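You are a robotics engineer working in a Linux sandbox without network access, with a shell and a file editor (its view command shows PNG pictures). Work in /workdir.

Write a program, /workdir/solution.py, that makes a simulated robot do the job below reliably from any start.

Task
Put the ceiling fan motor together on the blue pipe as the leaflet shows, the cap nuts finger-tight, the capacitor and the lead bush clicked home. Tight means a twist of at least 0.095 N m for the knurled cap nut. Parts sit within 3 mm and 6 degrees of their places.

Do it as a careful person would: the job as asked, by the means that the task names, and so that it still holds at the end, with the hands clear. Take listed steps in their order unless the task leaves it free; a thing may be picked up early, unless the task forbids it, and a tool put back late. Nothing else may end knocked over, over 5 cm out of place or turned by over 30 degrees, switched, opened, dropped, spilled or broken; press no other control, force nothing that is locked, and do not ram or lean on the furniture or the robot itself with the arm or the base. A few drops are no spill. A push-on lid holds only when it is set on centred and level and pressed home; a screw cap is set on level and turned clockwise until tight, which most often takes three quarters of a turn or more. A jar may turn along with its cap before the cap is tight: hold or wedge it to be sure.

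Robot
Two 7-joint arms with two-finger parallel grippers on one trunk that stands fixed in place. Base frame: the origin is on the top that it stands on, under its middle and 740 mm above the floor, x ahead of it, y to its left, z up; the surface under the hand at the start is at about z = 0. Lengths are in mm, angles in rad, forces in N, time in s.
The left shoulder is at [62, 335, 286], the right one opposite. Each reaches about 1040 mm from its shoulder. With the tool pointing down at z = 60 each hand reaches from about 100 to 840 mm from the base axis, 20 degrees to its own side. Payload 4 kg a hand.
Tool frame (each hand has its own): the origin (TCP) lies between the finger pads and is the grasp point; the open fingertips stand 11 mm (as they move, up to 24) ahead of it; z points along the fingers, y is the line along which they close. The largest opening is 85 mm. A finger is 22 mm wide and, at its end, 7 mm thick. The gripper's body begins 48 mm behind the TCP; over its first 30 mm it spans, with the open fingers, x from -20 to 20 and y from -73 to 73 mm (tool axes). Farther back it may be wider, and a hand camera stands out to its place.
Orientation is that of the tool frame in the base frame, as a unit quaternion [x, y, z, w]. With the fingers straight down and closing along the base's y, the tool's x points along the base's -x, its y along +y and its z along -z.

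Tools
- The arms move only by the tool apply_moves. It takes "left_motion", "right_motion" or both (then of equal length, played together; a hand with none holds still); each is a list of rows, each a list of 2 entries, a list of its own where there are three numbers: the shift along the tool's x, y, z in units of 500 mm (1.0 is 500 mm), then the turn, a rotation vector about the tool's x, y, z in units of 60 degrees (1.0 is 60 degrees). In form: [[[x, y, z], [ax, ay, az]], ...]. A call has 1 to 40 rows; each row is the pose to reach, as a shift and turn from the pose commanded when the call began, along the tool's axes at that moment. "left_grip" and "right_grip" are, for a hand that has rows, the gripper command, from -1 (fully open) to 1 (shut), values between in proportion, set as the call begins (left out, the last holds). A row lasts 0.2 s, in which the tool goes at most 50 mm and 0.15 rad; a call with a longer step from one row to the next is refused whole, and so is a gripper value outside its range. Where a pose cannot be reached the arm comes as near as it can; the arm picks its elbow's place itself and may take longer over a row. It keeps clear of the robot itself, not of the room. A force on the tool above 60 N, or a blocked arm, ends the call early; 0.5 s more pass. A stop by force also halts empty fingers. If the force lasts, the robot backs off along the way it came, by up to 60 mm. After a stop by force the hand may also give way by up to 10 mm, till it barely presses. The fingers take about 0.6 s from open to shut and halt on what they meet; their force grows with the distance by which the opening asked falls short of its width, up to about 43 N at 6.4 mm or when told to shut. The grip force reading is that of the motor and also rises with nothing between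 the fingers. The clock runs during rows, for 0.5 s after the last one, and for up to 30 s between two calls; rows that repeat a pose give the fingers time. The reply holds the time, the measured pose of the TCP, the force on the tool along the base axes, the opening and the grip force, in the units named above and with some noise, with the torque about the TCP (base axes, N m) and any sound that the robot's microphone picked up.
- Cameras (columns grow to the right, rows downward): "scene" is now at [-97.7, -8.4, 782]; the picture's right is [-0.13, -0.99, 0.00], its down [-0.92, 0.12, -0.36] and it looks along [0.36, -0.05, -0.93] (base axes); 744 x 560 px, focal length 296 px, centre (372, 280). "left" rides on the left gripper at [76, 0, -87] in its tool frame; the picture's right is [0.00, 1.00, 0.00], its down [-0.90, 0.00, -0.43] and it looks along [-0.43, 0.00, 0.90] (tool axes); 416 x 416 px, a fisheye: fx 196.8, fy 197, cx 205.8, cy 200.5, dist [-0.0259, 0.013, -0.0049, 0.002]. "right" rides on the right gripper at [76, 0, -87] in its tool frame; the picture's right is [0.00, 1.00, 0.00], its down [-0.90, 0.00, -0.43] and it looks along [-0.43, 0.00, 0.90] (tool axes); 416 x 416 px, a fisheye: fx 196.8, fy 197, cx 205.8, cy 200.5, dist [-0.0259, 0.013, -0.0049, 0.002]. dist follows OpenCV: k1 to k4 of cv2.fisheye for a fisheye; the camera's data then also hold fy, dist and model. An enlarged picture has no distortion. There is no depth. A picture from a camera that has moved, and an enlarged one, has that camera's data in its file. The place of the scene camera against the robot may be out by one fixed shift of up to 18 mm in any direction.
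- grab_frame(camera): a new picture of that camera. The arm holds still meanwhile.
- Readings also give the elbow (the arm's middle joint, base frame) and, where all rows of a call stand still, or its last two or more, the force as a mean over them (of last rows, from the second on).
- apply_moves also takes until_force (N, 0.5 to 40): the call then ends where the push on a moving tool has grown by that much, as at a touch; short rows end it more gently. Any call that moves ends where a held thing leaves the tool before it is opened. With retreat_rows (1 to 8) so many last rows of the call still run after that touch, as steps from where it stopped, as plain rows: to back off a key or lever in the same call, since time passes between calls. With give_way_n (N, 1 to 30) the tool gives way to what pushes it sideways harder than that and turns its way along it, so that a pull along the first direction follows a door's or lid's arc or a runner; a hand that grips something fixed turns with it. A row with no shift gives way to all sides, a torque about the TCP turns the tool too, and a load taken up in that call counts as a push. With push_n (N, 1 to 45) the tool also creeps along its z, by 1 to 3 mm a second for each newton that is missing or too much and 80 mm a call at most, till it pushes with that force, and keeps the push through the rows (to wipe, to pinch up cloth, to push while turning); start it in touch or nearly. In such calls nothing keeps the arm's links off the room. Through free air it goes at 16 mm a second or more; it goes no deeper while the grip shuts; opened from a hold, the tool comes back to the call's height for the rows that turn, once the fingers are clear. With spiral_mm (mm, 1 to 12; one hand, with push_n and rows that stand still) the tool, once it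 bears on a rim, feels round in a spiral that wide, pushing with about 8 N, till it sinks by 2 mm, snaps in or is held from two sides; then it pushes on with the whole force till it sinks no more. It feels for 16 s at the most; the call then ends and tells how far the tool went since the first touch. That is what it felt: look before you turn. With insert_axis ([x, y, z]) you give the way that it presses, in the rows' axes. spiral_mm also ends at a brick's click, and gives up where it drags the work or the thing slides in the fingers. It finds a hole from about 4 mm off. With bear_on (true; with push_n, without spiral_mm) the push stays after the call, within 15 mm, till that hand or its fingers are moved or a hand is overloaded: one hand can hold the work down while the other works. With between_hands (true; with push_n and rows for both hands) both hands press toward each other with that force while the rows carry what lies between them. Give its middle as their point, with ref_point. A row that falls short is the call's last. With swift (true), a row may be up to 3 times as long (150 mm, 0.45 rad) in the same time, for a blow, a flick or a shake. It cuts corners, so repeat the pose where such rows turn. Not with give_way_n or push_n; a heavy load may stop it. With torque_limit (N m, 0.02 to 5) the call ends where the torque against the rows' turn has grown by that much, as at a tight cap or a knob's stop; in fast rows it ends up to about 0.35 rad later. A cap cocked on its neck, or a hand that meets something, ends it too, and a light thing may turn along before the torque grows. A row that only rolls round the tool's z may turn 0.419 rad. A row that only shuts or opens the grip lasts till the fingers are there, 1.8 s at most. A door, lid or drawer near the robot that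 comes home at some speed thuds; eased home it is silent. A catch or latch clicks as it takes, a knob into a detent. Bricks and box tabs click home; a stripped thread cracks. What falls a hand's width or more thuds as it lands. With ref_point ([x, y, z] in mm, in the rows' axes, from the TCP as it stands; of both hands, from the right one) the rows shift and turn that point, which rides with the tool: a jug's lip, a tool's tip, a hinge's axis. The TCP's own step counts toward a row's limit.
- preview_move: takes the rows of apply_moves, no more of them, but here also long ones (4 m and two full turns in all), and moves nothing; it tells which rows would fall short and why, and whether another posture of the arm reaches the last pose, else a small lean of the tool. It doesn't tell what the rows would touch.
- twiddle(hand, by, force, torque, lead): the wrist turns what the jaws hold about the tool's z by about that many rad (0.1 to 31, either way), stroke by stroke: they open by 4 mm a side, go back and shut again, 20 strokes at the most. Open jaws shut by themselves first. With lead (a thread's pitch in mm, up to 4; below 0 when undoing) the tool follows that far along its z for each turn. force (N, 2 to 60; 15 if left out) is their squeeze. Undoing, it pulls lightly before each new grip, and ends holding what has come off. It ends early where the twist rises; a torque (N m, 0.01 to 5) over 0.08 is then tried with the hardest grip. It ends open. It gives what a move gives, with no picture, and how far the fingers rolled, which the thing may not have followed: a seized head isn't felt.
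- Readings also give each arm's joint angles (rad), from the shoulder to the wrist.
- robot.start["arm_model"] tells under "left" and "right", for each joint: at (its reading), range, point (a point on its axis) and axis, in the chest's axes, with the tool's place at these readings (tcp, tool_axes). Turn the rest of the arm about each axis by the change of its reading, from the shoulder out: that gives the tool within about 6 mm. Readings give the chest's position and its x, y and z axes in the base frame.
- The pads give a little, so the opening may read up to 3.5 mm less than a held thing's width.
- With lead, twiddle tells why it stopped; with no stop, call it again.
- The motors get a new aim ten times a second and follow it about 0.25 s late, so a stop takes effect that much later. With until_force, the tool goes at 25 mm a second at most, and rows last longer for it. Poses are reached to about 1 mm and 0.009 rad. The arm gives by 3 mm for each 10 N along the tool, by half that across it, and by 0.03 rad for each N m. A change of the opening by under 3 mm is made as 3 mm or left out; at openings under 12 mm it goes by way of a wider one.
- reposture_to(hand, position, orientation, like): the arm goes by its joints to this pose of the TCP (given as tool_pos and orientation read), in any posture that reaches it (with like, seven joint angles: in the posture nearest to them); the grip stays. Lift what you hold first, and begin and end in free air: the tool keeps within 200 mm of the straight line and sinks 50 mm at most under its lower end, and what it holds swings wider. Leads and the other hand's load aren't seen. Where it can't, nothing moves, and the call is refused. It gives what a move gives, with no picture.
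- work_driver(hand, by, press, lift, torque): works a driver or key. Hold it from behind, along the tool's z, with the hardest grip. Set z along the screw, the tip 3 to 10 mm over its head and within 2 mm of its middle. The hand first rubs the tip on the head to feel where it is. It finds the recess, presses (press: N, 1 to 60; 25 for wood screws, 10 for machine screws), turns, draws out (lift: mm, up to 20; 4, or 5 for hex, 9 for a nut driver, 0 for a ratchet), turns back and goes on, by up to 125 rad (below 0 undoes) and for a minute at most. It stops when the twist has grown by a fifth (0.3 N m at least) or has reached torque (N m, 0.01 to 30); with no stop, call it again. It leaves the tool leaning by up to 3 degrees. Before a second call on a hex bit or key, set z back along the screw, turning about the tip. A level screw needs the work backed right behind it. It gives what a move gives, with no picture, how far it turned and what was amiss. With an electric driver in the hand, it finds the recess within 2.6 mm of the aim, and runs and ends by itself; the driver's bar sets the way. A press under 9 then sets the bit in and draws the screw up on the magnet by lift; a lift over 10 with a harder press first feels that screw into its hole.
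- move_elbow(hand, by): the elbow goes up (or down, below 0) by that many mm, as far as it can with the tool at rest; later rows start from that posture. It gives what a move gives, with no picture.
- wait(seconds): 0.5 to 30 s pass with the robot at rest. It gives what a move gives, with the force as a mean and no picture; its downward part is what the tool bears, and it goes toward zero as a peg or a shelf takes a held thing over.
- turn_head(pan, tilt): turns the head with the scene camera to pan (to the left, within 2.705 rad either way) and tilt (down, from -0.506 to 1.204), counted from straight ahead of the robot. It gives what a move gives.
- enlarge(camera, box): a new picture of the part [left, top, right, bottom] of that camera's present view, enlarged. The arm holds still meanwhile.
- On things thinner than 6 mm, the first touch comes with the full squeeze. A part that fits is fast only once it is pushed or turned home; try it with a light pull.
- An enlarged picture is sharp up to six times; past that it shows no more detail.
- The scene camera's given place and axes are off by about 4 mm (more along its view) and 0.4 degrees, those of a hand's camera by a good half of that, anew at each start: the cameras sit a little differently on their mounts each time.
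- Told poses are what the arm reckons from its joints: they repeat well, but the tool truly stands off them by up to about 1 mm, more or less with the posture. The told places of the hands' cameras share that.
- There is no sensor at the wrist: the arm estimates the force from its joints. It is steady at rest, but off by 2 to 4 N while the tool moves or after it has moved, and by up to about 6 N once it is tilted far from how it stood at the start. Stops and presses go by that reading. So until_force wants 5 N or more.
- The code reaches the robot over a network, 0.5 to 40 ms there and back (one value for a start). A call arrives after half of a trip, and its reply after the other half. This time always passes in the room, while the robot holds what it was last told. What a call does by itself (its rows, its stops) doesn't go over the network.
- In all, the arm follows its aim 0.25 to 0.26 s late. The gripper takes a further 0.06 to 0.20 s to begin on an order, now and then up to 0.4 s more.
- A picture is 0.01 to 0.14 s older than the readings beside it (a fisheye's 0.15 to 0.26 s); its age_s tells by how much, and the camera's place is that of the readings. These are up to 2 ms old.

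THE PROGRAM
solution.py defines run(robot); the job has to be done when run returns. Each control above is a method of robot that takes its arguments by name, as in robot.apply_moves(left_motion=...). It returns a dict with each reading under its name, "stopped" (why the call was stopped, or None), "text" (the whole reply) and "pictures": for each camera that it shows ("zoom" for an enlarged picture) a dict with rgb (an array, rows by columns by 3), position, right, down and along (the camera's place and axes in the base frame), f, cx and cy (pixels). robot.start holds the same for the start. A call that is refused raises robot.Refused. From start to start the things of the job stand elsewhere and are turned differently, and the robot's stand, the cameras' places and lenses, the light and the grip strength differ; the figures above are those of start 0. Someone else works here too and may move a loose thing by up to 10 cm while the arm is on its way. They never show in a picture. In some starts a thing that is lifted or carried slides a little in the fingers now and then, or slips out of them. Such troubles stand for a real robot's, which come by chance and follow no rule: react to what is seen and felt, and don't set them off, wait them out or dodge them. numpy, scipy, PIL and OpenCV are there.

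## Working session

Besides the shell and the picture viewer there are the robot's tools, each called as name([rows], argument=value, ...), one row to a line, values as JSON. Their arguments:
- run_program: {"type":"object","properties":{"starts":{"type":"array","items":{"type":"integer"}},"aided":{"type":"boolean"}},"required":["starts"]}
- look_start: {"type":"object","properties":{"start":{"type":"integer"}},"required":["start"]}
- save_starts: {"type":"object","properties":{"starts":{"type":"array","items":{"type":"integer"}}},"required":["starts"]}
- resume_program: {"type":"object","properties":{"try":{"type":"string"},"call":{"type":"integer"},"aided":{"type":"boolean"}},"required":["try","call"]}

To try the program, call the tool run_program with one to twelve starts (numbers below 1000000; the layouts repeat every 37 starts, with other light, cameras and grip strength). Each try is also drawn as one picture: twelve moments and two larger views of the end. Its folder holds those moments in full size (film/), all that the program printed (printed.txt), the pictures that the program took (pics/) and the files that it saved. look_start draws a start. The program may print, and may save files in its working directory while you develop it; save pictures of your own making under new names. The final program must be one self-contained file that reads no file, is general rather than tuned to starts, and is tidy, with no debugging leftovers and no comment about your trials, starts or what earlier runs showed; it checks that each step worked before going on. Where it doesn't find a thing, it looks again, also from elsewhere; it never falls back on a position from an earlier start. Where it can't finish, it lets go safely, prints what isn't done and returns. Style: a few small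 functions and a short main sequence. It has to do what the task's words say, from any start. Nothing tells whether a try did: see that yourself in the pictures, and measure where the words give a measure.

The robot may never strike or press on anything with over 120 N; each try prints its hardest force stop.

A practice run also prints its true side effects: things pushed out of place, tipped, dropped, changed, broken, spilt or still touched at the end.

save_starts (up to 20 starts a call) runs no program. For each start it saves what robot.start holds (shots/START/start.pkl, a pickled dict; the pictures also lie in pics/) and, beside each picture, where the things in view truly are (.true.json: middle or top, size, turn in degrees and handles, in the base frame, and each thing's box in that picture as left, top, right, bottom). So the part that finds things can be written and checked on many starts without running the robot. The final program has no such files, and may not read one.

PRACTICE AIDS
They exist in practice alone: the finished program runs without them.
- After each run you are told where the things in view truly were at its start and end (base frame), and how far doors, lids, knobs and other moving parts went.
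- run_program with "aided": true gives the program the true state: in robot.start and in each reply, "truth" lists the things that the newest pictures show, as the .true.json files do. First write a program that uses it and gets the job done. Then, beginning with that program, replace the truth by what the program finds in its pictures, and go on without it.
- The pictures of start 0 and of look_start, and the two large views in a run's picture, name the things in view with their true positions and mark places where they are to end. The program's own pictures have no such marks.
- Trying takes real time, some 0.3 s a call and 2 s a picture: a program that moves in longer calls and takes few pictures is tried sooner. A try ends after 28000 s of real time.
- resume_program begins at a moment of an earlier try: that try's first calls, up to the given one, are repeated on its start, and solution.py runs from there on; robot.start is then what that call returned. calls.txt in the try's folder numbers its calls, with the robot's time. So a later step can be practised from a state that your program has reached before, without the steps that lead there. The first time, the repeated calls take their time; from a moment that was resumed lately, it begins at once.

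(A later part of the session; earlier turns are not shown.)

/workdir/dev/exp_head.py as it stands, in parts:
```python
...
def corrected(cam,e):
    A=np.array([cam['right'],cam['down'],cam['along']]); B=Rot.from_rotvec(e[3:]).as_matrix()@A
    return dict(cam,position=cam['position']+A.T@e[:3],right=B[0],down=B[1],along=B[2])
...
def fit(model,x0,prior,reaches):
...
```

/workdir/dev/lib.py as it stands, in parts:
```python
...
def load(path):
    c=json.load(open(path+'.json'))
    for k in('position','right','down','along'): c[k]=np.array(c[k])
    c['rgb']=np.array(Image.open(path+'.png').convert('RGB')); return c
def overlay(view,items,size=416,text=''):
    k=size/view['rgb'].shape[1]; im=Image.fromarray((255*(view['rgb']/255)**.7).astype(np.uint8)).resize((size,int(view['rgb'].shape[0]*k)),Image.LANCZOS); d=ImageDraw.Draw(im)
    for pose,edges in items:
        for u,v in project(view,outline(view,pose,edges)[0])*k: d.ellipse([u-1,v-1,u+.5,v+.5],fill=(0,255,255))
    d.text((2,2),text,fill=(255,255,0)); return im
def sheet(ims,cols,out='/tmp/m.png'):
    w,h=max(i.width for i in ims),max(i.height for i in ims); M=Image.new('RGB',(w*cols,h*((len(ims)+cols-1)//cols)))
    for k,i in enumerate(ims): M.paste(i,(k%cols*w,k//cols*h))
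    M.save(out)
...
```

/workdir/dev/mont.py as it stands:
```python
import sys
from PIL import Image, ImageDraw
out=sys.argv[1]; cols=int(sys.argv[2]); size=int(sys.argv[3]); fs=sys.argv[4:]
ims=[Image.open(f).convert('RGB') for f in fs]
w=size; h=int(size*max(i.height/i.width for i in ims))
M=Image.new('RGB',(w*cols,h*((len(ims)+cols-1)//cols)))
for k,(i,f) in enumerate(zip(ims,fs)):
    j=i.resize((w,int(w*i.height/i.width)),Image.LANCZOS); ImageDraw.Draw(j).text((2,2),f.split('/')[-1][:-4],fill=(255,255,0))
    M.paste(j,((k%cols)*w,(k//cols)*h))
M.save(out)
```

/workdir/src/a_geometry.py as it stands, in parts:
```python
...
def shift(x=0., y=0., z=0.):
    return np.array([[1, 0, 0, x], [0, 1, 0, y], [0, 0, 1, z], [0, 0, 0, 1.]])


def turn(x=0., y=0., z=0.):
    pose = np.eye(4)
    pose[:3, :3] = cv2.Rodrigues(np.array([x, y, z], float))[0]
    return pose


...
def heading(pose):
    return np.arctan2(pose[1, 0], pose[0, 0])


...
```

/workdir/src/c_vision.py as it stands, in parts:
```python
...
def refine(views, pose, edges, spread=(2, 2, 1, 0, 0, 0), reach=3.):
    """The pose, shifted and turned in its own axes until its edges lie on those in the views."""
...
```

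View /tmp/m.png

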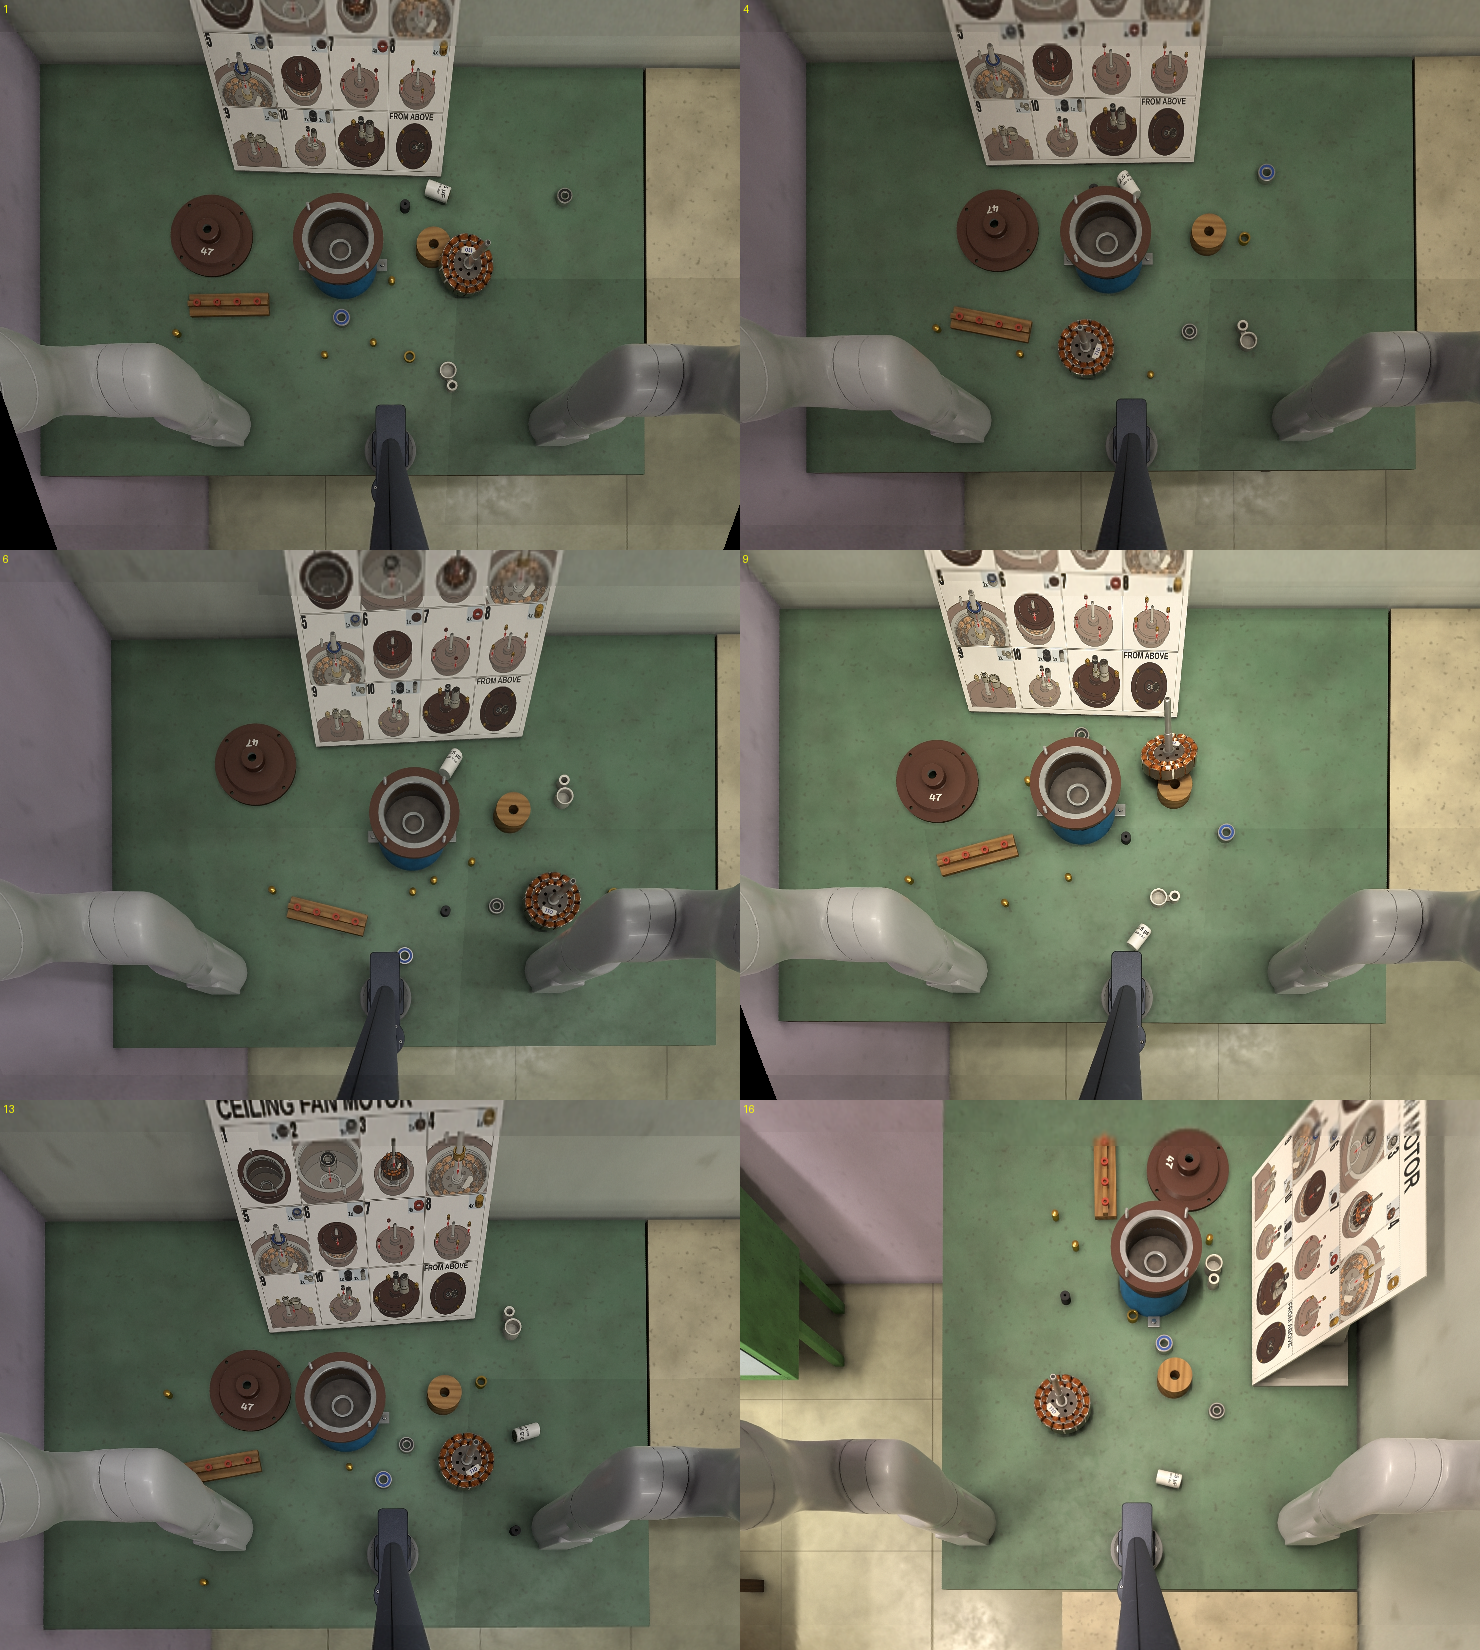

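```bash
cd /workdir; ls runs/013_start18 runs/011_start18 | head -40; for r in 010 011 012 013; do echo == $r; cut -c1-190 runs/${r}_start18/printed.txt | grep -v "^ above" | head -48; done
```

```text
runs/011_start18:
calls.txt
film
film.png
pics
printed.txt
solution.py

runs/013_start18:
calls.txt
film
film.png
pics
printed.txt
solution.py
== 010
park right t 195.4 p [ 550.1 -329.4  620. ] err [0.1 0.6 0. ] [ 0.  0. -0.] q [ 0.02 -0.3   0.02  1.82  0.03  0.32 -0.03] elb [-61.9, -338.1, 688.9] F [-2.8, 0.6, -3.0] gap 60.1 
z 49.5
cal [-0.06  0.87  3.19] [-1.37 -0.99 12.24] [384.24  95.05] [0.78 0.4 ]
studs [45.6] [(np.float64(0.20833333333333334), np.float64(0.24795224341247263)), (np.float64(1.0), np.float64(0.36463937053993917)), (np.float64(1.0), np.float64(0.5763099116415678)), (np.f
cover [439.97 298.64   0.71] 40.73237010799255 [1.   0.36 0.4  0.59 1.   0.26 0.96 0.44 1.   0.32 0.96 0.5 ]
tips at 11.090837489557746
cover [440.1 298.6  34.1] cmd [439.97 298.64  34.52] F [-0.8, 2.6, 0.7] gap 45.0 30.5
lifted [439.5 299.  219.3] cmd [439.97 298.64 220.  ] F [-0.7, -0.4, -4.4] gap 45.0 30.9
held cover [-1.08  0.4  32.73] [ 0.02  0.09 45.02] 34.1 [0.82 0.13 0.02 0.66 0.96 0.23 0.79 0.28]
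cover foot at 84.37132136247803
 down [384.8  95.3 117.1] cmd [385.32  95.46 117.1 ] F [-1.9, -0.5, -3.0] gap 45.0 30.4
cover flange 86.6
cover dome 93.8
park left t 283.3 p [550.  330.  620.4] err [0.  0.  0.4] [ 0.  0. -0.] q [ 0.   -0.3   0.01  1.82 -0.01  0.32  0.02] elb [-62.1, 335.8, 689.0] F [-3.6, -0.7, -1.7] gap 0.0 
 meas washer [227.44 276.93  15.02] [0.26 0.82 0.74 0.34]
 meas washer [226.79 276.34  15.39] [0.5  0.43 0.58 0.41]
grasp washer [226.7 276.4  37.3] cmd [226.79 276.34  37.58] F [-1.6, -0.2, -0.7] gap 14.3 31.0
 held washer [ 0.88 -0.23 20.13 -0.05] nominal z 21.91 [0.34 0.53 0.44 0.28]
stud [331.12  41.03] [331.49  41.6    0.  ] [(np.float64(0.59375), np.float64(0.07245775695409623))]
washer foot at 90.87208411476799
 down [332.2  40.8 111. ] cmd [331.9   40.57 111.  ] F [-1.7, -0.1, 1.6] gap 14.3 30.9
 meas nut [253.22  56.27  -0.31] [1.   0.34]
 meas nut [252.39  55.61  -0.05] [1.   0.08]
grasp nut [252.7  55.7  26.4] cmd [252.39  55.61  26.15] F [-1.0, 1.7, -1.4] gap 13.3 30.8
nut foot at 97.35281203621608
 down [331.4  41.  123.8] cmd [331.12  41.03 123.8 ] F [-4.1, -1.3, 1.0] gap 13.3 30.8
twiddle right t 398.2 p [331.4  41.5 119.9] err [0. 0. 0.] [0. 0. 0.] q [ 1.52  0.71  0.91  1.77 -0.65  0.99 -3.05] elb [82.9, -54.0, 602.8] F [-0.4, 1.1, -0.3] gap 20.8 
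['fingers rolled: 17.628', 'strokes: 6'] [-0.01, -0.12, 0.01]
twiddle right t 467.9 p [331.4  41.5 117.6] err [0. 0. 0.] [0. 0. 0.] q [ 1.51  0.72  0.91  1.76 -0.66  1.   -3.06] elb [84.0, -50.1, 598.9] F [-1.7, 0.6, -1.2] gap 20.1 
['fingers rolled: 15.708', 'strokes: 6'] [-0.06, -0.35, -0.02]
twiddle right t 515.1 p [332.1  41.5 117.1] err [0. 0. 0.] [0. 0. 0.] q [ 1.    0.57  0.08  1.74 -0.04  0.83 -0.75] elb [189.1, -141.0, 639.0] F [-1.8, -0.7, 0.7] gap 20.1 the twist at the w
['fingers rolled: 6.51', 'strokes: 5', 'stopped: the twist at the wrist rose to the torque asked for'] [0.15, -0.31, 0.06]
 meas washer [235.06 315.89  15.02] [0.27 0.81 0.72 0.33]
 meas washer [234.69 316.07  15.52] [0.72 0.43 0.69 0.44]
grasp washer [234.7 316.   37.6] cmd [234.69 316.07  37.71] F [-1.1, -0.9, 0.1] gap 14.3 31.5
 held washer [ 1.19 -0.2  20.17 -0.04] nominal z 22.08 [0.31 0.32 0.48 0.27]
stud [332.05 147.42] [331.49 148.38   0.  ] [(np.float64(0.71875), np.float64(0.08855564168859435))]
washer foot at 90.7342849589169
 down [332.4 147.3 110.9] cmd [333.04 146.72 110.9 ] F [-0.6, 1.0, 0.4] gap 14.3 30.5
 meas nut [209.39  89.35  -0.33] [1.  0.3]
 meas nut [208.61  88.65   0.2 ] [1.   0.12]
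grasp nut [208.5  88.7  26.7] cmd [208.61  88.65  26.4 ] F [-1.5, -1.2, 0.5] gap 12.7 30.4
nut foot at 95.70081334593296
 down [332.6 147.3 122.2] cmd [332.05 147.42 122.2 ] F [-1.0, 2.0, -0.6] gap 12.4 31.1
twiddle right t 626.2 p [331.4 148.2 119.3] err [0. 0. 0.] [0. 0. 0.] q [ 1.43  0.81  0.69  1.43 -0.54  1.09 -3.  ] elb [109.0, -28.0, 573.9] F [-0.8, -0.2, 0.0] gap 20.1 
['fingers rolled: 17.279', 'strokes: 6'] [0.17, -0.13, 0.04]
twiddle right t 695.4 p [331.4 148.5 117.8] err [0. 0. 0.] [0. 0. 0.] q [ 1.41  0.8   0.65  1.41 -0.5   1.09 -3.04] elb [115.0, -29.1, 575.0] F [-0.7, -1.8, -1.3] gap 20.1 
['fingers rolled: 15.708', 'strokes: 6'] [0.45, -0.16, 0.07]
== 011
clip [ 381.84 -269.53   -0.18] [0.71 0.66 0.28 0.74 0.   0.   0.98 0.22]
clip grasp [ 381.3 -269.4   26.7] F [0.2, -0.1, -0.6] T [0.24, 0.13, 0.04] gap 20.8 297.8
held clip [ 1.04 -0.28 24.49  0.01 -0.  ] 26.7 [0.4  0.41 0.38 0.45 0.29 0.62 0.66 0.58]
 meas shaft [385.81  95.52 162.52] [0.18 0.55]
clip foot at 113.80828597338237
 down [385.1  97.  138.3] cmd [385.53  96.56 138.3 ] F [-3.2, -0.6, 0.6] gap 20.8 31.4
placed clip [384.24  93.39 112.74  -1.58] [0.67 0.32 0.61 0.38 0.3  0.56 0.42 0.49]
cap grasp [152.6 -33.8  30.9] F [-1.9, -0.6, 0.2] T [0.21, -0.37, -0.13] gap 27.3 330.2
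Traceback (most recent call last):
  File "solution.py", line 244, in run
    jump(a,p2+[0,0,140],R2); a.log('tilted'); in_tool(a,[0,0,20],40); a.move(p2+[0,0,10]); a.move(p2-[0,0,10],step=2,until_force=5); say(a,'stood'); print(p2)
    ~~~~^^^^^^^^^^^^^^^^^^^
  File "solution.py", line 90, in jump
    arm.r=arm.robot.reposture_to(hand=arm.name,position=list(p),orientation=list(Rot.from_matrix(R).as_quat()),like=list(q))
          ~~~~~~~~~~~~~~~~~~~~~~^^^^^^^^^^^^^^^^^^^^^^^^^^^^^^^^^^^^^^^^^^^^^^^^^^^^^^^^^^^^^^^^^^^^^^^^^^^^^^^^^^^^^^^^^^^^
Refused: it found no way there; nothing moved
== 012
1798172176.310357
Traceback (most recent call last):
  File "solution.py", line 229, in run
    jump(a,p2+[0,0,140],R2); a.log('tilted'); in_tool(a,[0,0,20],40); a.move(p2+[0,0,10]); a.move(p2-[0,0,10],step=2,until_force=5); say(a,'stood'); print(p2)
    ~~~~^^^^^^^^^^^^^^^^^^^
  File "solution.py", line 89, in jump
    q=posture(arm,p,R)*([-1,1,1,1,1,1,1] if arm.name=='left' else [1,1,-1,1,-1,1,-1])
      ~~~~~~~~~~~~~~~~^^~~~~~~~~~~~~~~~~~~~~~~~~~~~~~~~~~~~~~~~~~~~~~~~~~~~~~~~~~~~~~
TypeError: can't multiply sequence by non-int of type 'NoneType'
== 013
1798172250.4244645
tilted right t 342.1 p [ 617.8 -330.2  171.6] err [-0.26 -0.2  -0.37] [-0.  0.  0.] q [-0.    0.66  0.    2.42  0.01 -1.06 -0.  ] elb [317.9, -337.1, 618.1] F [-2.7, 2.0, -1.6] gap 27.3 
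stood [ 618.  -329.5   32.4] F [-3.7, 0.6, 1.2] T [0.15, -0.14, 0.03] gap 27.3 345.5
[ 618.06 -330.     31.97]
standing [ 634.74 -329.14   48.     11.41] [(np.float64(1.0), np.float64(0.23144643707196313))]
cap regrasp [ 634.3 -329.3   50.2] F [-0.6, 1.0, 1.1] T [0.01, -0.18, -0.02] gap 26.7 361.4
held cap [ 0.04 -0.35  2.34 11.4 ] 50.2 [(np.float64(1.0), np.float64(0.22941239011331938))]
cap foot at 118.76294586901591
 down [384.8  62.5 169.1] cmd [384.25  62.34 169.1 ] F [-2.5, 0.8, 2.5] gap 26.7 30.5
    >> ['heard: snap']
push 15 [384.8  63.1 164.7] F [-1.4, -1.5, 0.2] T [0.56, -0.33, 0.08] gap 26.7 378.8
push 25 [385.7  63.1 164.1] F [0.0, -0.2, 3.5] T [0.28, -0.02, 0.03] gap 26.7 382.4
push 35 [386.3  62.6 163.1] F [-2.6, -4.6, 26.7] T [0.0, -0.03, 0.03] gap 26.7 386.2
grasp bush [518.8  99.9  27.4] cmd [519.   100.    27.07] F [-1.4, -0.2, -0.8] gap 19.5 31.0
 held bush [ 1.14 -0.34 24.32 -0.05] nominal z 27.40 [0.44 0.34 0.59 0.43]
 meas shaft [384.57  94.31 162.43] [0.49 0.48]
bush foot at 153.79999999999998
 down [384.9  94.7 181.2] cmd [384.57  94.31 181.2 ] F [-2.4, 1.1, 1.9] gap 19.5 31.1
push 15 [385.3  95.1 181.3] F [-2.9, -0.1, 0.2] T [0.09, -0.37, 0.02] gap 19.5 416.0
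    >> ['heard: snap']
push 25 [384.8  95.  180. ] F [-2.1, 0.3, 0.1] T [0.05, -0.27, 0.03] gap 19.2 419.4
push 35 [385.8  95.9 179.7] F [-3.9, -1.9, 19.4] T [0.17, -0.2, 0.03] gap 19.2 423.1
1798172461.3624053
```

```bash
cd /workdir; sed -n '/^def run/,$p' runs/010_start18/solution.py | tail -22 | cut -c1-330; echo ======; sed -n '/^def run/,$p' runs/011_start18/solution.py | sed -n '12,26p' | cut -c1-330; ls runs/010_start18/pics | tr '\n' ' '; ls runs/011_start18/pics runs/013_start18/pics runs/009_start18/pics| tr '\n' ' '
```

```text
    a.move(a.p,gap=60,hold=3); a.move(H+[0,0,215],gap=85); see(a,H+[0,0,90],92)
    a.move(a.p,gap=0,hold=3)
    for off,tag,zz in((76,'cover flange',125),(45,'cover dome',125)):
        P=H+a.R[:,0]*off; a.move(P+[0,0,215]); a.move(P+[0,0,zz]); a.move(P+[0,0,100],step=2,until_force=6); print(tag,a.pose()[0][2]-24.2); a.move(P+[0,0,215])
    park(L)
    a=R; jump(a,[330,-330,300],frame(0))
    a.err=pickle.loads(bytes.fromhex(CAL))[0]; a.err[1:3]+=1.3*np.array([.43,.9]); H=np.array([384.88,94.99,0]); az=a.azimuth(H)
    for k,(w,n) in enumerate((([227,277,15],[254,58,0]),([235,316,15],[210,91,0]))):
        z=pick(a,'washer',w,14,-2,np.radians(79))
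        ang=np.pi/4*(5,3)[k]; S=H+rz(ang)@[75.5,0,0]
        jump(a,S+[0,0,215],frame(ang-(np.pi/2,0)[k])); a.move(S+[0,0,165],hold=1); x=held(a,'washer',z)
        v=see(a,S+[0,0,97],20); s,q=fit(lambda s:[(v,*circle(np.array([s[0],s[1],97.5]),2,n=32),W)],S[:2],[1,1],[8,5,3,2]); print('stud',s,S,q); S[:2]=s
        lower(a,S,x,101,80,'washer'); in_tool(a,[0,0,20],20); a.move(a.p,gap=24,hold=3); a.move(S+[0,0,165]); see(a,S+[0,0,90],20)
        z=pick(a,'nut',n,14,2,az)
        jump(a,S+[0,0,215],frame(ang-(np.pi/2,0)[k])); a.move(S+[0,0,165],hold=1); in_tool(a,[0,0,z-7],22)
        lower(a,S,np.array([0,0,z]),101,80,'nut'); in_tool(a,[0,0,20],20)
        for i in range(3):
            a.r=robot.twiddle(hand='right',by=25,force=15,torque=0.15,lead=0.8); a.p,a.R=a.pose(); a.log('twiddle'); print(a.r['text'].split('head pan')[1].split('\n')[1:],a.get('ft_torque'))
            if 'twist' in a.r['text']: break
        in_tool(a,[0,0,20],20); a.move(S+[0,0,165],gap=30); see(a,S+[0,0,95],20)
    a.move([*a.p[:2],215]); note(robot.grab_frame(camera='right'))
CAL='8004950f010000000000008c166e756d70792e5f636f72652e6d756c74696172726179948c0c5f7265636f6e7374727563749493948c056e756d7079948c076e6461727261799493944b0085944301629487945294284b014b06859468038c0564747970659493948c02663894898887945294284b038c013c944e4e4e4affffffff4affffffff4b00749462894330262f0b916d39cbbf8c703a5ae9f9f23fbad3ab7
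======
    v=in_tool(a,[19,0,z-16],42)
    x,q=fit(lambda x:clip_model(v,x[:3],x[3],Rot.from_rotvec([0,x[4],0]).apply(-UP)),[0,0,z,0,0],[1,1,1,.05,.02],[12,8,4,2,2]); print('held clip',x,z,np.array(q).ravel())
    S=meas(a,'shaft',H+[0,0,162.5],14); S[2]=0
    lower(a,S,x,167,100,'clip',8); a.move(a.p,gap=34,hold=3); a.move(H+[0,0,215],gap=60); v=see(a,H+[0,-19,125],42)
    x,q=fit(lambda x:clip_model(v,x[:3],x[3]),[*S[:2],113,-np.pi/2],[1,1,3,.05],[12,8,4,2,2]); print('placed clip',x,np.array(q).ravel()); cup=x[:3]+rz(x[3])@[32.5,0,0]
    # capacitor
    yaw=np.radians(-21); c=np.array([145,-31,13.5]); R=frame(yaw,-0.44); p=c-R[:,2]*(tip(27)-5)
    jump(a,[300,-120,215],frame(yaw)); jump(a,p-R[:,2]*110,R); a.move(a.p,gap=45,hold=2); see(a,c,45)
    a.move(p-R[:,2]*30); a.move(p,step=4,until_force=8); a.move(a.p,gap=0,hold=3); say(a,'cap grasp'); in_tool(a,[0,0,20],40)
    a.move(a.p+[0,0,150]); R2=frame(np.pi/2,np.pi/2-0.44); spot=np.array([300,-150,0.]); p2=spot+[0,0,24]-R2[:,2]*(tip(27)-5)
    jump(a,p2+[0,0,140],R2); a.log('tilted'); in_tool(a,[0,0,20],40); a.move(p2+[0,0,10]); a.move(p2-[0,0,10],step=2,until_force=5); say(a,'stood'); print(p2)
    a.move(a.p,gap=50,hold=3); in_tool(a,[0,0,20],40); a.move(a.p-R2[:,2]*60); a.move(a.p+[0,0,100]); jump(a,spot+[0,0,150],frame(0)); v=see(a,spot+[0,0,40],30)
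    x,q=fit(lambda x:[(v,*circle(np.array([x[0],x[1],x[2]]),x[3]),K)],[*spot[:2],48,12],[2,2,.3,1],[14,8,4,2,2]); print('standing',x,q)
    c=np.array([x[0],x[1],0]); a.move(c+[0,0,90]); a.move(c+[0,0,50],step=4,until_force=8); a.move(a.p,gap=0,hold=3); say(a,'cap regrasp'); z=a.pose()[0][2]
    a.move(c+[0,0,230]); jump(a,[*cup[:2],230],frame(-np.pi/2)); v=in_tool(a,[0,0,z-48],30)
146_left.json 146_left.png 148_right.json 148_right.png 161_zoom.json 161_zoom.png 164_zoom.json 164_zoom.png 166_zoom.json 166_zoom.png 168_zoom.json 168_zoom.png 169_zoom.json 169_zoom.png 172_zoom.json 172_zoom.png 181_zoom.json 181_zoom.png 182_zoom.json 182_zoom.png 188_zoom.json 188_zoom.png 206_zoom.json 206_zoom.png 208_zoom.json 208_zoom.png 216_zoom.json 216_zoom.png 217_zoom.json 217_zoom.png 221_zoom.json 221_zoom.png 224_zoom.json 224_zoom.png 229_zoom.json 229_zoom.png 231_zoom.json 231_zoom.png 238_zoom.json 238_zoom.png 243_zoom.json 243_zoom.png 250_zoom.json 250_zoom.png 252_zoom.json 252_zoom.png 256_zoom.json 256_zoom.png 258_zoom.json 258_zoom.png 265_zoom.json 265_zoom.png 266_zoom.json 266_zoom.png 270_zoom.json 270_zoom.png 273_zoom.json 273_zoom.png 278_zoom.json 278_zoom.png 280_zoom.json 280_zoom.png 287_zoom.json 287_zoom.png 291_zoom.json 291_zoom.png 298_zoom.json 298_zoom.png 300_zoom.json 300_zoom.png 302_right.json 302_right.png runs/009_start18/pics: 000_left.json 000_left.png 000_right.json 000_right.png 000_scene.json 000_scene.png 008_scene.json 008_scene.png 013_zoom.json 013_zoom.png 015_zoom.json 015_zoom.png 018_zoom.json 018_zoom.png 021_zoom.json 021_zoom.png 043_zoom.json 043_zoom.png 045_zoom.json 045_zoom.png 053_zoom.json 053_zoom.png 054_zoom.json 054_zoom.png 058_zoom.json 058_zoom.png 062_zoom.json 062_zoom.png 071_zoom.json 071_zoom.png 072_zoom.json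 072_zoom.png 079_zoom.json 079_zoom.png 080_zoom.json 080_zoom.png 082_zoom.json 082_zoom.png 090_zoom.json 090_zoom.png 096_zoom.json 096_zoom.png 100_zoom.json 100_zoom.png 102_zoom.json 102_zoom.png 109_zoom.json 109_zoom.png 110_zoom.json 110_zoom.png 117_zoom.json 117_zoom.png 120_zoom.json 120_zoom.png 124_zoom.json 124_zoom.png 127_zoom.json 127_zoom.png 133_zoom.json 133_zoom.png 134_zoom.json 134_zoom.png 139_zoom.json 139_zoom.png 143_zoom.json 143_zoom.png 144_scene.json 144_scene.png  runs/011_start18/pics: 205_right.json 205_right.png 206_left.json 206_left.png 208_right.json 208_right.png 212_zoom.json 212_zoom.png 219_zoom.json 219_zoom.png 220_zoom.json 220_zoom.png 227_zoom.json 227_zoom.png 231_zoom.json 231_zoom.png 235_zoom.json 235_zoom.png  runs/013_start18/pics: 240_right.json 240_right.png 241_left.json 241_left.png 243_right.json 243_right.png 245_zoom.json 245_zoom.png 249_zoom.json 249_zoom.png 253_zoom.json 253_zoom.png 260_zoom.json 260_zoom.png 269_zoom.json 269_zoom.png 280_zoom.json 280_zoom.png 281_zoom.json 281_zoom.png 291_zoom.json 291_zoom.png 292_right.json 292_right.png 
```

```bash
cd /workdir; P=runs/009_start18/pics; Q=runs/010_start18/pics; R=runs/011_start18/pics; S=runs/013_start18/pics; python3 dev/mont.py /tmp/m.png 6 300 $P/0{45,53,54,58,62,71,72,79,80}_zoom.png $P/{100,102,120,124,133,139}_zoom.png $Q/{166,172,182,208,216,217,224,231,238,243,250,252}_zoom.png $R/{212,219,220,227,231}_zoom.png $S/{253,269,281,291}_zoom.png
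```

```text
(no output)
```

View /tmp/m.png

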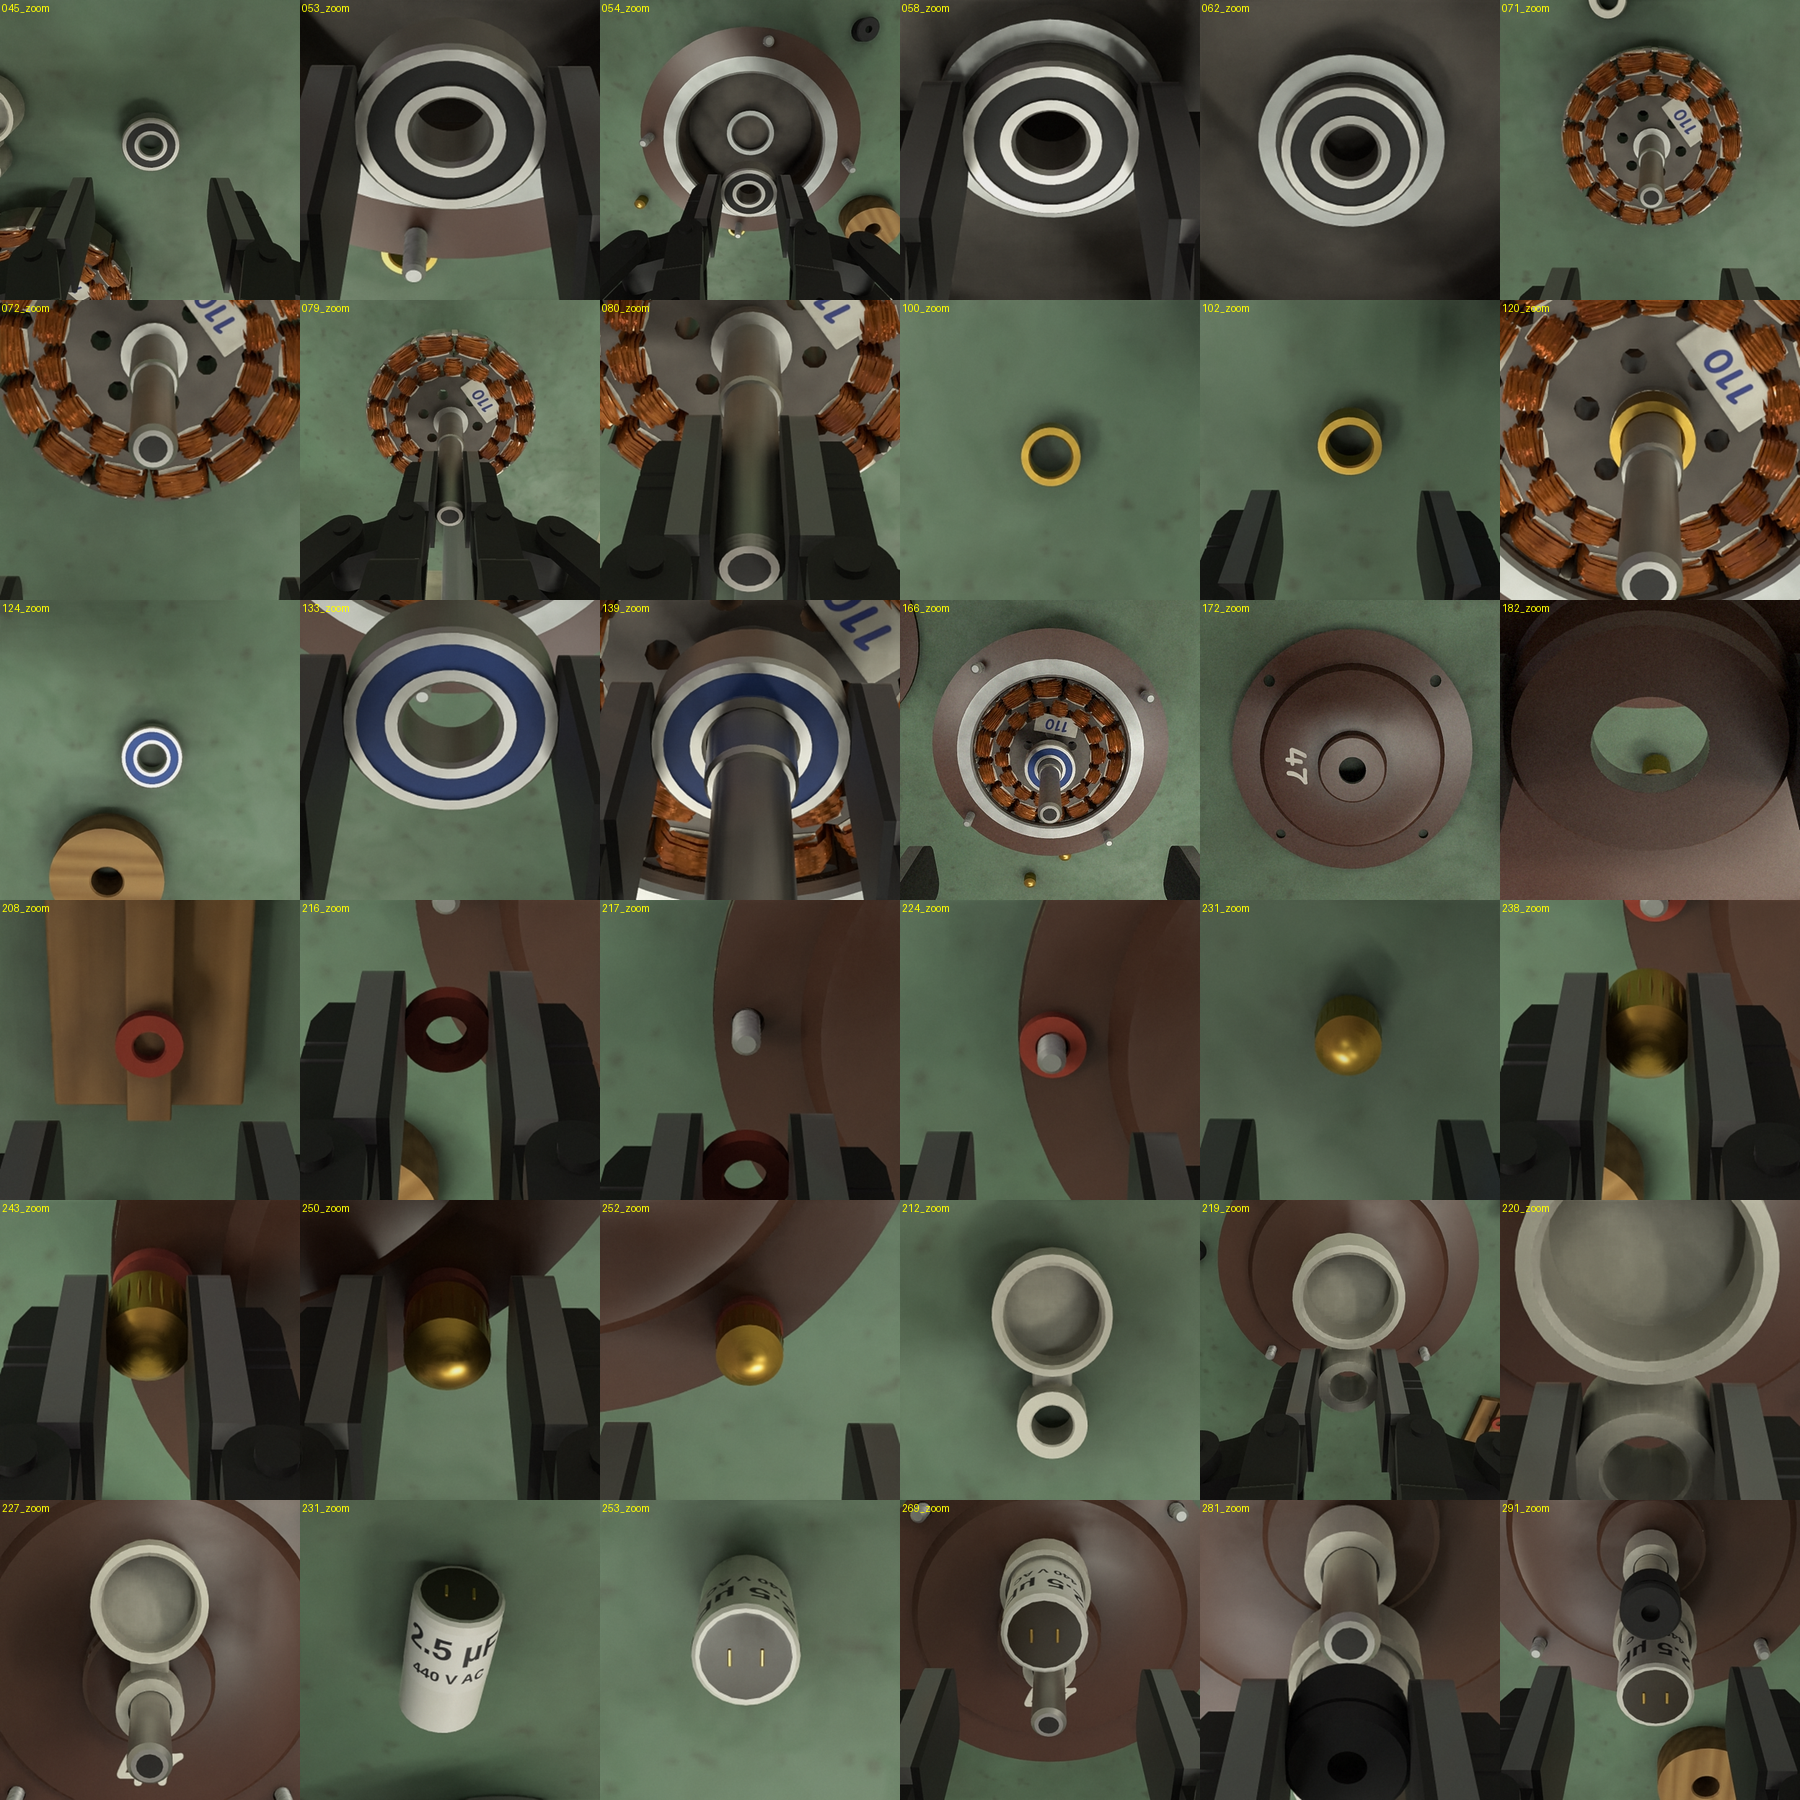

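```bash
cd /workdir; cat > /tmp/c.py <<'E'
exec(open('/workdir/dev/lib.py').read())
CAL=open('dev/exp_head.py').read().split("CAL='")[1].split("'")[0]
eR=pickle.loads(bytes.fromhex(CAL))[0]; eR[1:3]+=1.3*np.array([.43,.9])
eL=np.array([-.06,.87,3.19,-1.37e-3,-.99e-3,12.24e-3]); eL[1:3]-=.5*np.array([.43,.9])
def V(run,n,e=eR): return corrected(load(f'runs/{run:03d}_start18/pics/{n:03d}_zoom'),e)
def centre(v,z):
    h,w=v['rgb'].shape[:2]; d=v['along']+(w/2-v['cx'])/v['f']*v['right']+(h/2-v['cy'])/v['f']*v['down']; return v['position']+d*(z-v['position'][2])/d[2]
ims=[]
def cal(tag,views,pose,edges,spread=(2,2,.05,0,0,0),reach=3,free=True):
    t=time.time(); p,q=refine(views,pose,edges,spread,reach); t=time.time()-t
    def E(x): return [(c,[(r+np.sign(r)*d,z) for r,z in pr],xx) for (c,pr,xx),d in zip(edges,x)]
    n=len(edges); x,q2=fit(lambda x:[(v,p@shift(*x[:3])@turn(*x[3:6]),E(x[6:])) for v in views],[*spread,*[.5]*n],1.5)
    p2=p@shift(*x[:3])@turn(*x[3:6])
    print(tag,at(p),'yaw %.1f q %.2f (%.2fs)| free'%(np.degrees(heading(p)),q,t),at(p2),'dr',x[6:],'q %.2f'%q2); ims.append(overlay(views[-1],[(p,edges)],300,tag)); return p
K=KINDS
cal('housing',[V(9,n) for n in(13,15,18,21)],shift(385,95,0),K['housing'].edges)
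v=V(9,45); cal('black',[V(9,43),v],shift(*centre(v,10)[:2],0),K['black bearing'].edges)
cal('black in',[V(9,62)],shift(385,95,44),K['black bearing'].edges,(1,1,3,0,0,0))
v=V(9,72); cal('stator',[V(9,71),v],shift(*centre(v,118)[:2],0),K['stator'].edges)
v=V(9,102); cal('spacer',[V(9,100),v],shift(*centre(v,9)[:2],0),K['spacer'].edges)
cal('spacer in',[V(9,120)],shift(385,95,82),K['spacer'].edges,(1,1,3,0,0,0))
v=V(9,127); cal('blue',[V(9,124),v],shift(*centre(v,11)[:2],0),K['blue bearing'].edges)
cal('cover',[V(10,172,eL)],shift(440,298.6,0),K['cover'].edges+((LIGHT*-1,[(22.5,24)],0),(RED,[(-8.2,24)],0),(LIGHT,[(63,11)],0)))
cal('washer',[V(10,206),V(10,208)],shift(227,277,15),K['washer'].edges)
cal('stud',[V(10,217)],shift(331.5,41.6,97.5),STUD_END)
cal('washer in',[V(10,224)],shift(331.5,41.6,86.6),K['washer'].edges,(1,1,3,0,0,0))
cal('nut',[V(10,229),V(10,231)],shift(253,56,0),K['nut'].edges)
cal('nut in',[V(10,252)],shift(331.3,41.2,90),K['nut'].edges,(.3,.3,3,0,0,0))
cal('clip',[V(11,212)],shift(381.8,-269.5,0)@turn(z=np.arctan2(*(V(11,212)['position']-[381.8,-269.5,0])[1::-1])),K['clip'].edges,(2,2,.05,0,0,.05))
cal('clip in',[V(11,227)],shift(385,95,111)@turn(z=-np.pi/2),K['clip'].edges,(1,1,.5,0,0,.05))
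cal('shaft',[V(11,227),V(13,281)],shift(385,95,163),SHAFT_END,(1,1,.3,0,0,0))
cal('cap',[V(13,253)],shift(634.7,-329,0),K['capacitor'].edges)
cal('cap in',[V(13,269),V(13,291)],shift(385,63,114),K['capacitor'].edges,(1,1,3,0,0,0))
v=load('runs/013_start18/pics/280_zoom')
cal('bush in',[V(13,291)],shift(385,95,153),K['bush'].edges,(.5,.5,3,0,0,0))
sheet(ims,5)
E
python3 /tmp/c.py
```

```text
housing [385.64  95.15   0.03] yaw 0.0 q 0.53 (0.12s)| free [385.77  95.15   0.06] dr [-0.03  0.27  0.07] q 0.51
black [ 393.33 -361.22   -0.01] yaw 0.0 q 1.00 (0.03s)| free [ 393.3  -361.25   -0.02] dr [0.11 0.02] q 1.00
black in [383.64  93.67  44.09] yaw 0.0 q 1.00 (0.02s)| free [383.64  93.67  44.09] dr [ 0.   -0.01] q 1.00
stator [ 302.22 -295.46    0.01] yaw 0.0 q 0.65 (0.03s)| free [ 301.93 -295.35    0.01] dr [-0.21  0.18] q 0.85
spacer [279.67 -16.13   0.01] yaw 0.0 q 0.75 (0.03s)| free [279.71 -16.1    0.01] dr [ 0.04 -0.15] q 0.69
spacer in [384.4   94.54  83.48] yaw 0.0 q 0.55 (0.02s)| free [384.41  94.45  83.25] dr [-0.02  0.16] q 0.57
blue [ 494.36 -131.34    0.01] yaw 0.0 q 0.93 (0.03s)| free [ 494.52 -131.5     0.02] dr [ 0.25 -0.11] q 1.00
cover [440.59 298.52   0.01] yaw 0.0 q 0.41 (0.02s)| free [440.41 298.53   0.  ] dr [ 0.22 -0.43 -0.6  -0.84] q 0.46
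washer [227.26 276.36  15.01] yaw 0.0 q 0.65 (0.03s)| free [227.38 276.42  15.01] dr [0.23 0.03] q 0.70
stud [330.88  40.6   97.5 ] yaw 0.0 q 0.52 (0.02s)| free [330.9   41.27  97.5 ] dr [0.59] q 0.77
washer in [330.6   42.37  92.76] yaw 0.0 q 0.68 (0.02s)| free [330.64  42.34  92.68] dr [0.03 0.04] q 0.68
nut [253.63  56.79   0.01] yaw 0.0 q 0.72 (0.03s)| free [253.61  56.9    0.02] dr [0.13] q 0.80
nut in [331.6   41.07  91.76] yaw 0.0 q 0.70 (0.02s)| free [331.59  41.08  91.8 ] dr [0.05] q 0.87
clip [ 382.09 -269.61    0.01] yaw -10.5 q 0.67 (0.02s)| free [ 382.19 -269.65    0.01] dr [ 0.07 -0.22 -0.04] q 0.82
clip in [384.21  93.13 112.31] yaw -89.3 q 0.63 (0.02s)| free [384.21  92.94 113.35] dr [-0.1   0.22 -0.04] q 0.80
shaft [384.55  94.39 162.68] yaw 0.0 q 0.47 (0.03s)| free [384.46  94.4  162.3 ] dr [-0.18] q 1.00
cap [ 634.74 -329.13   -0.  ] yaw 0.0 q 1.00 (0.01s)| free [ 634.74 -329.13   -0.  ] dr [-0.01] q 1.00
cap in [386.1   61.91 115.01] yaw 0.0 q 0.62 (0.03s)| free [386.1   61.77 115.28] dr [-0.04] q 0.62
bush in [384.84  93.46 149.8 ] yaw 0.0 q 0.96 (0.02s)| free [384.82  93.49 149.89] dr [-0.06 -0.08] q 0.97
```

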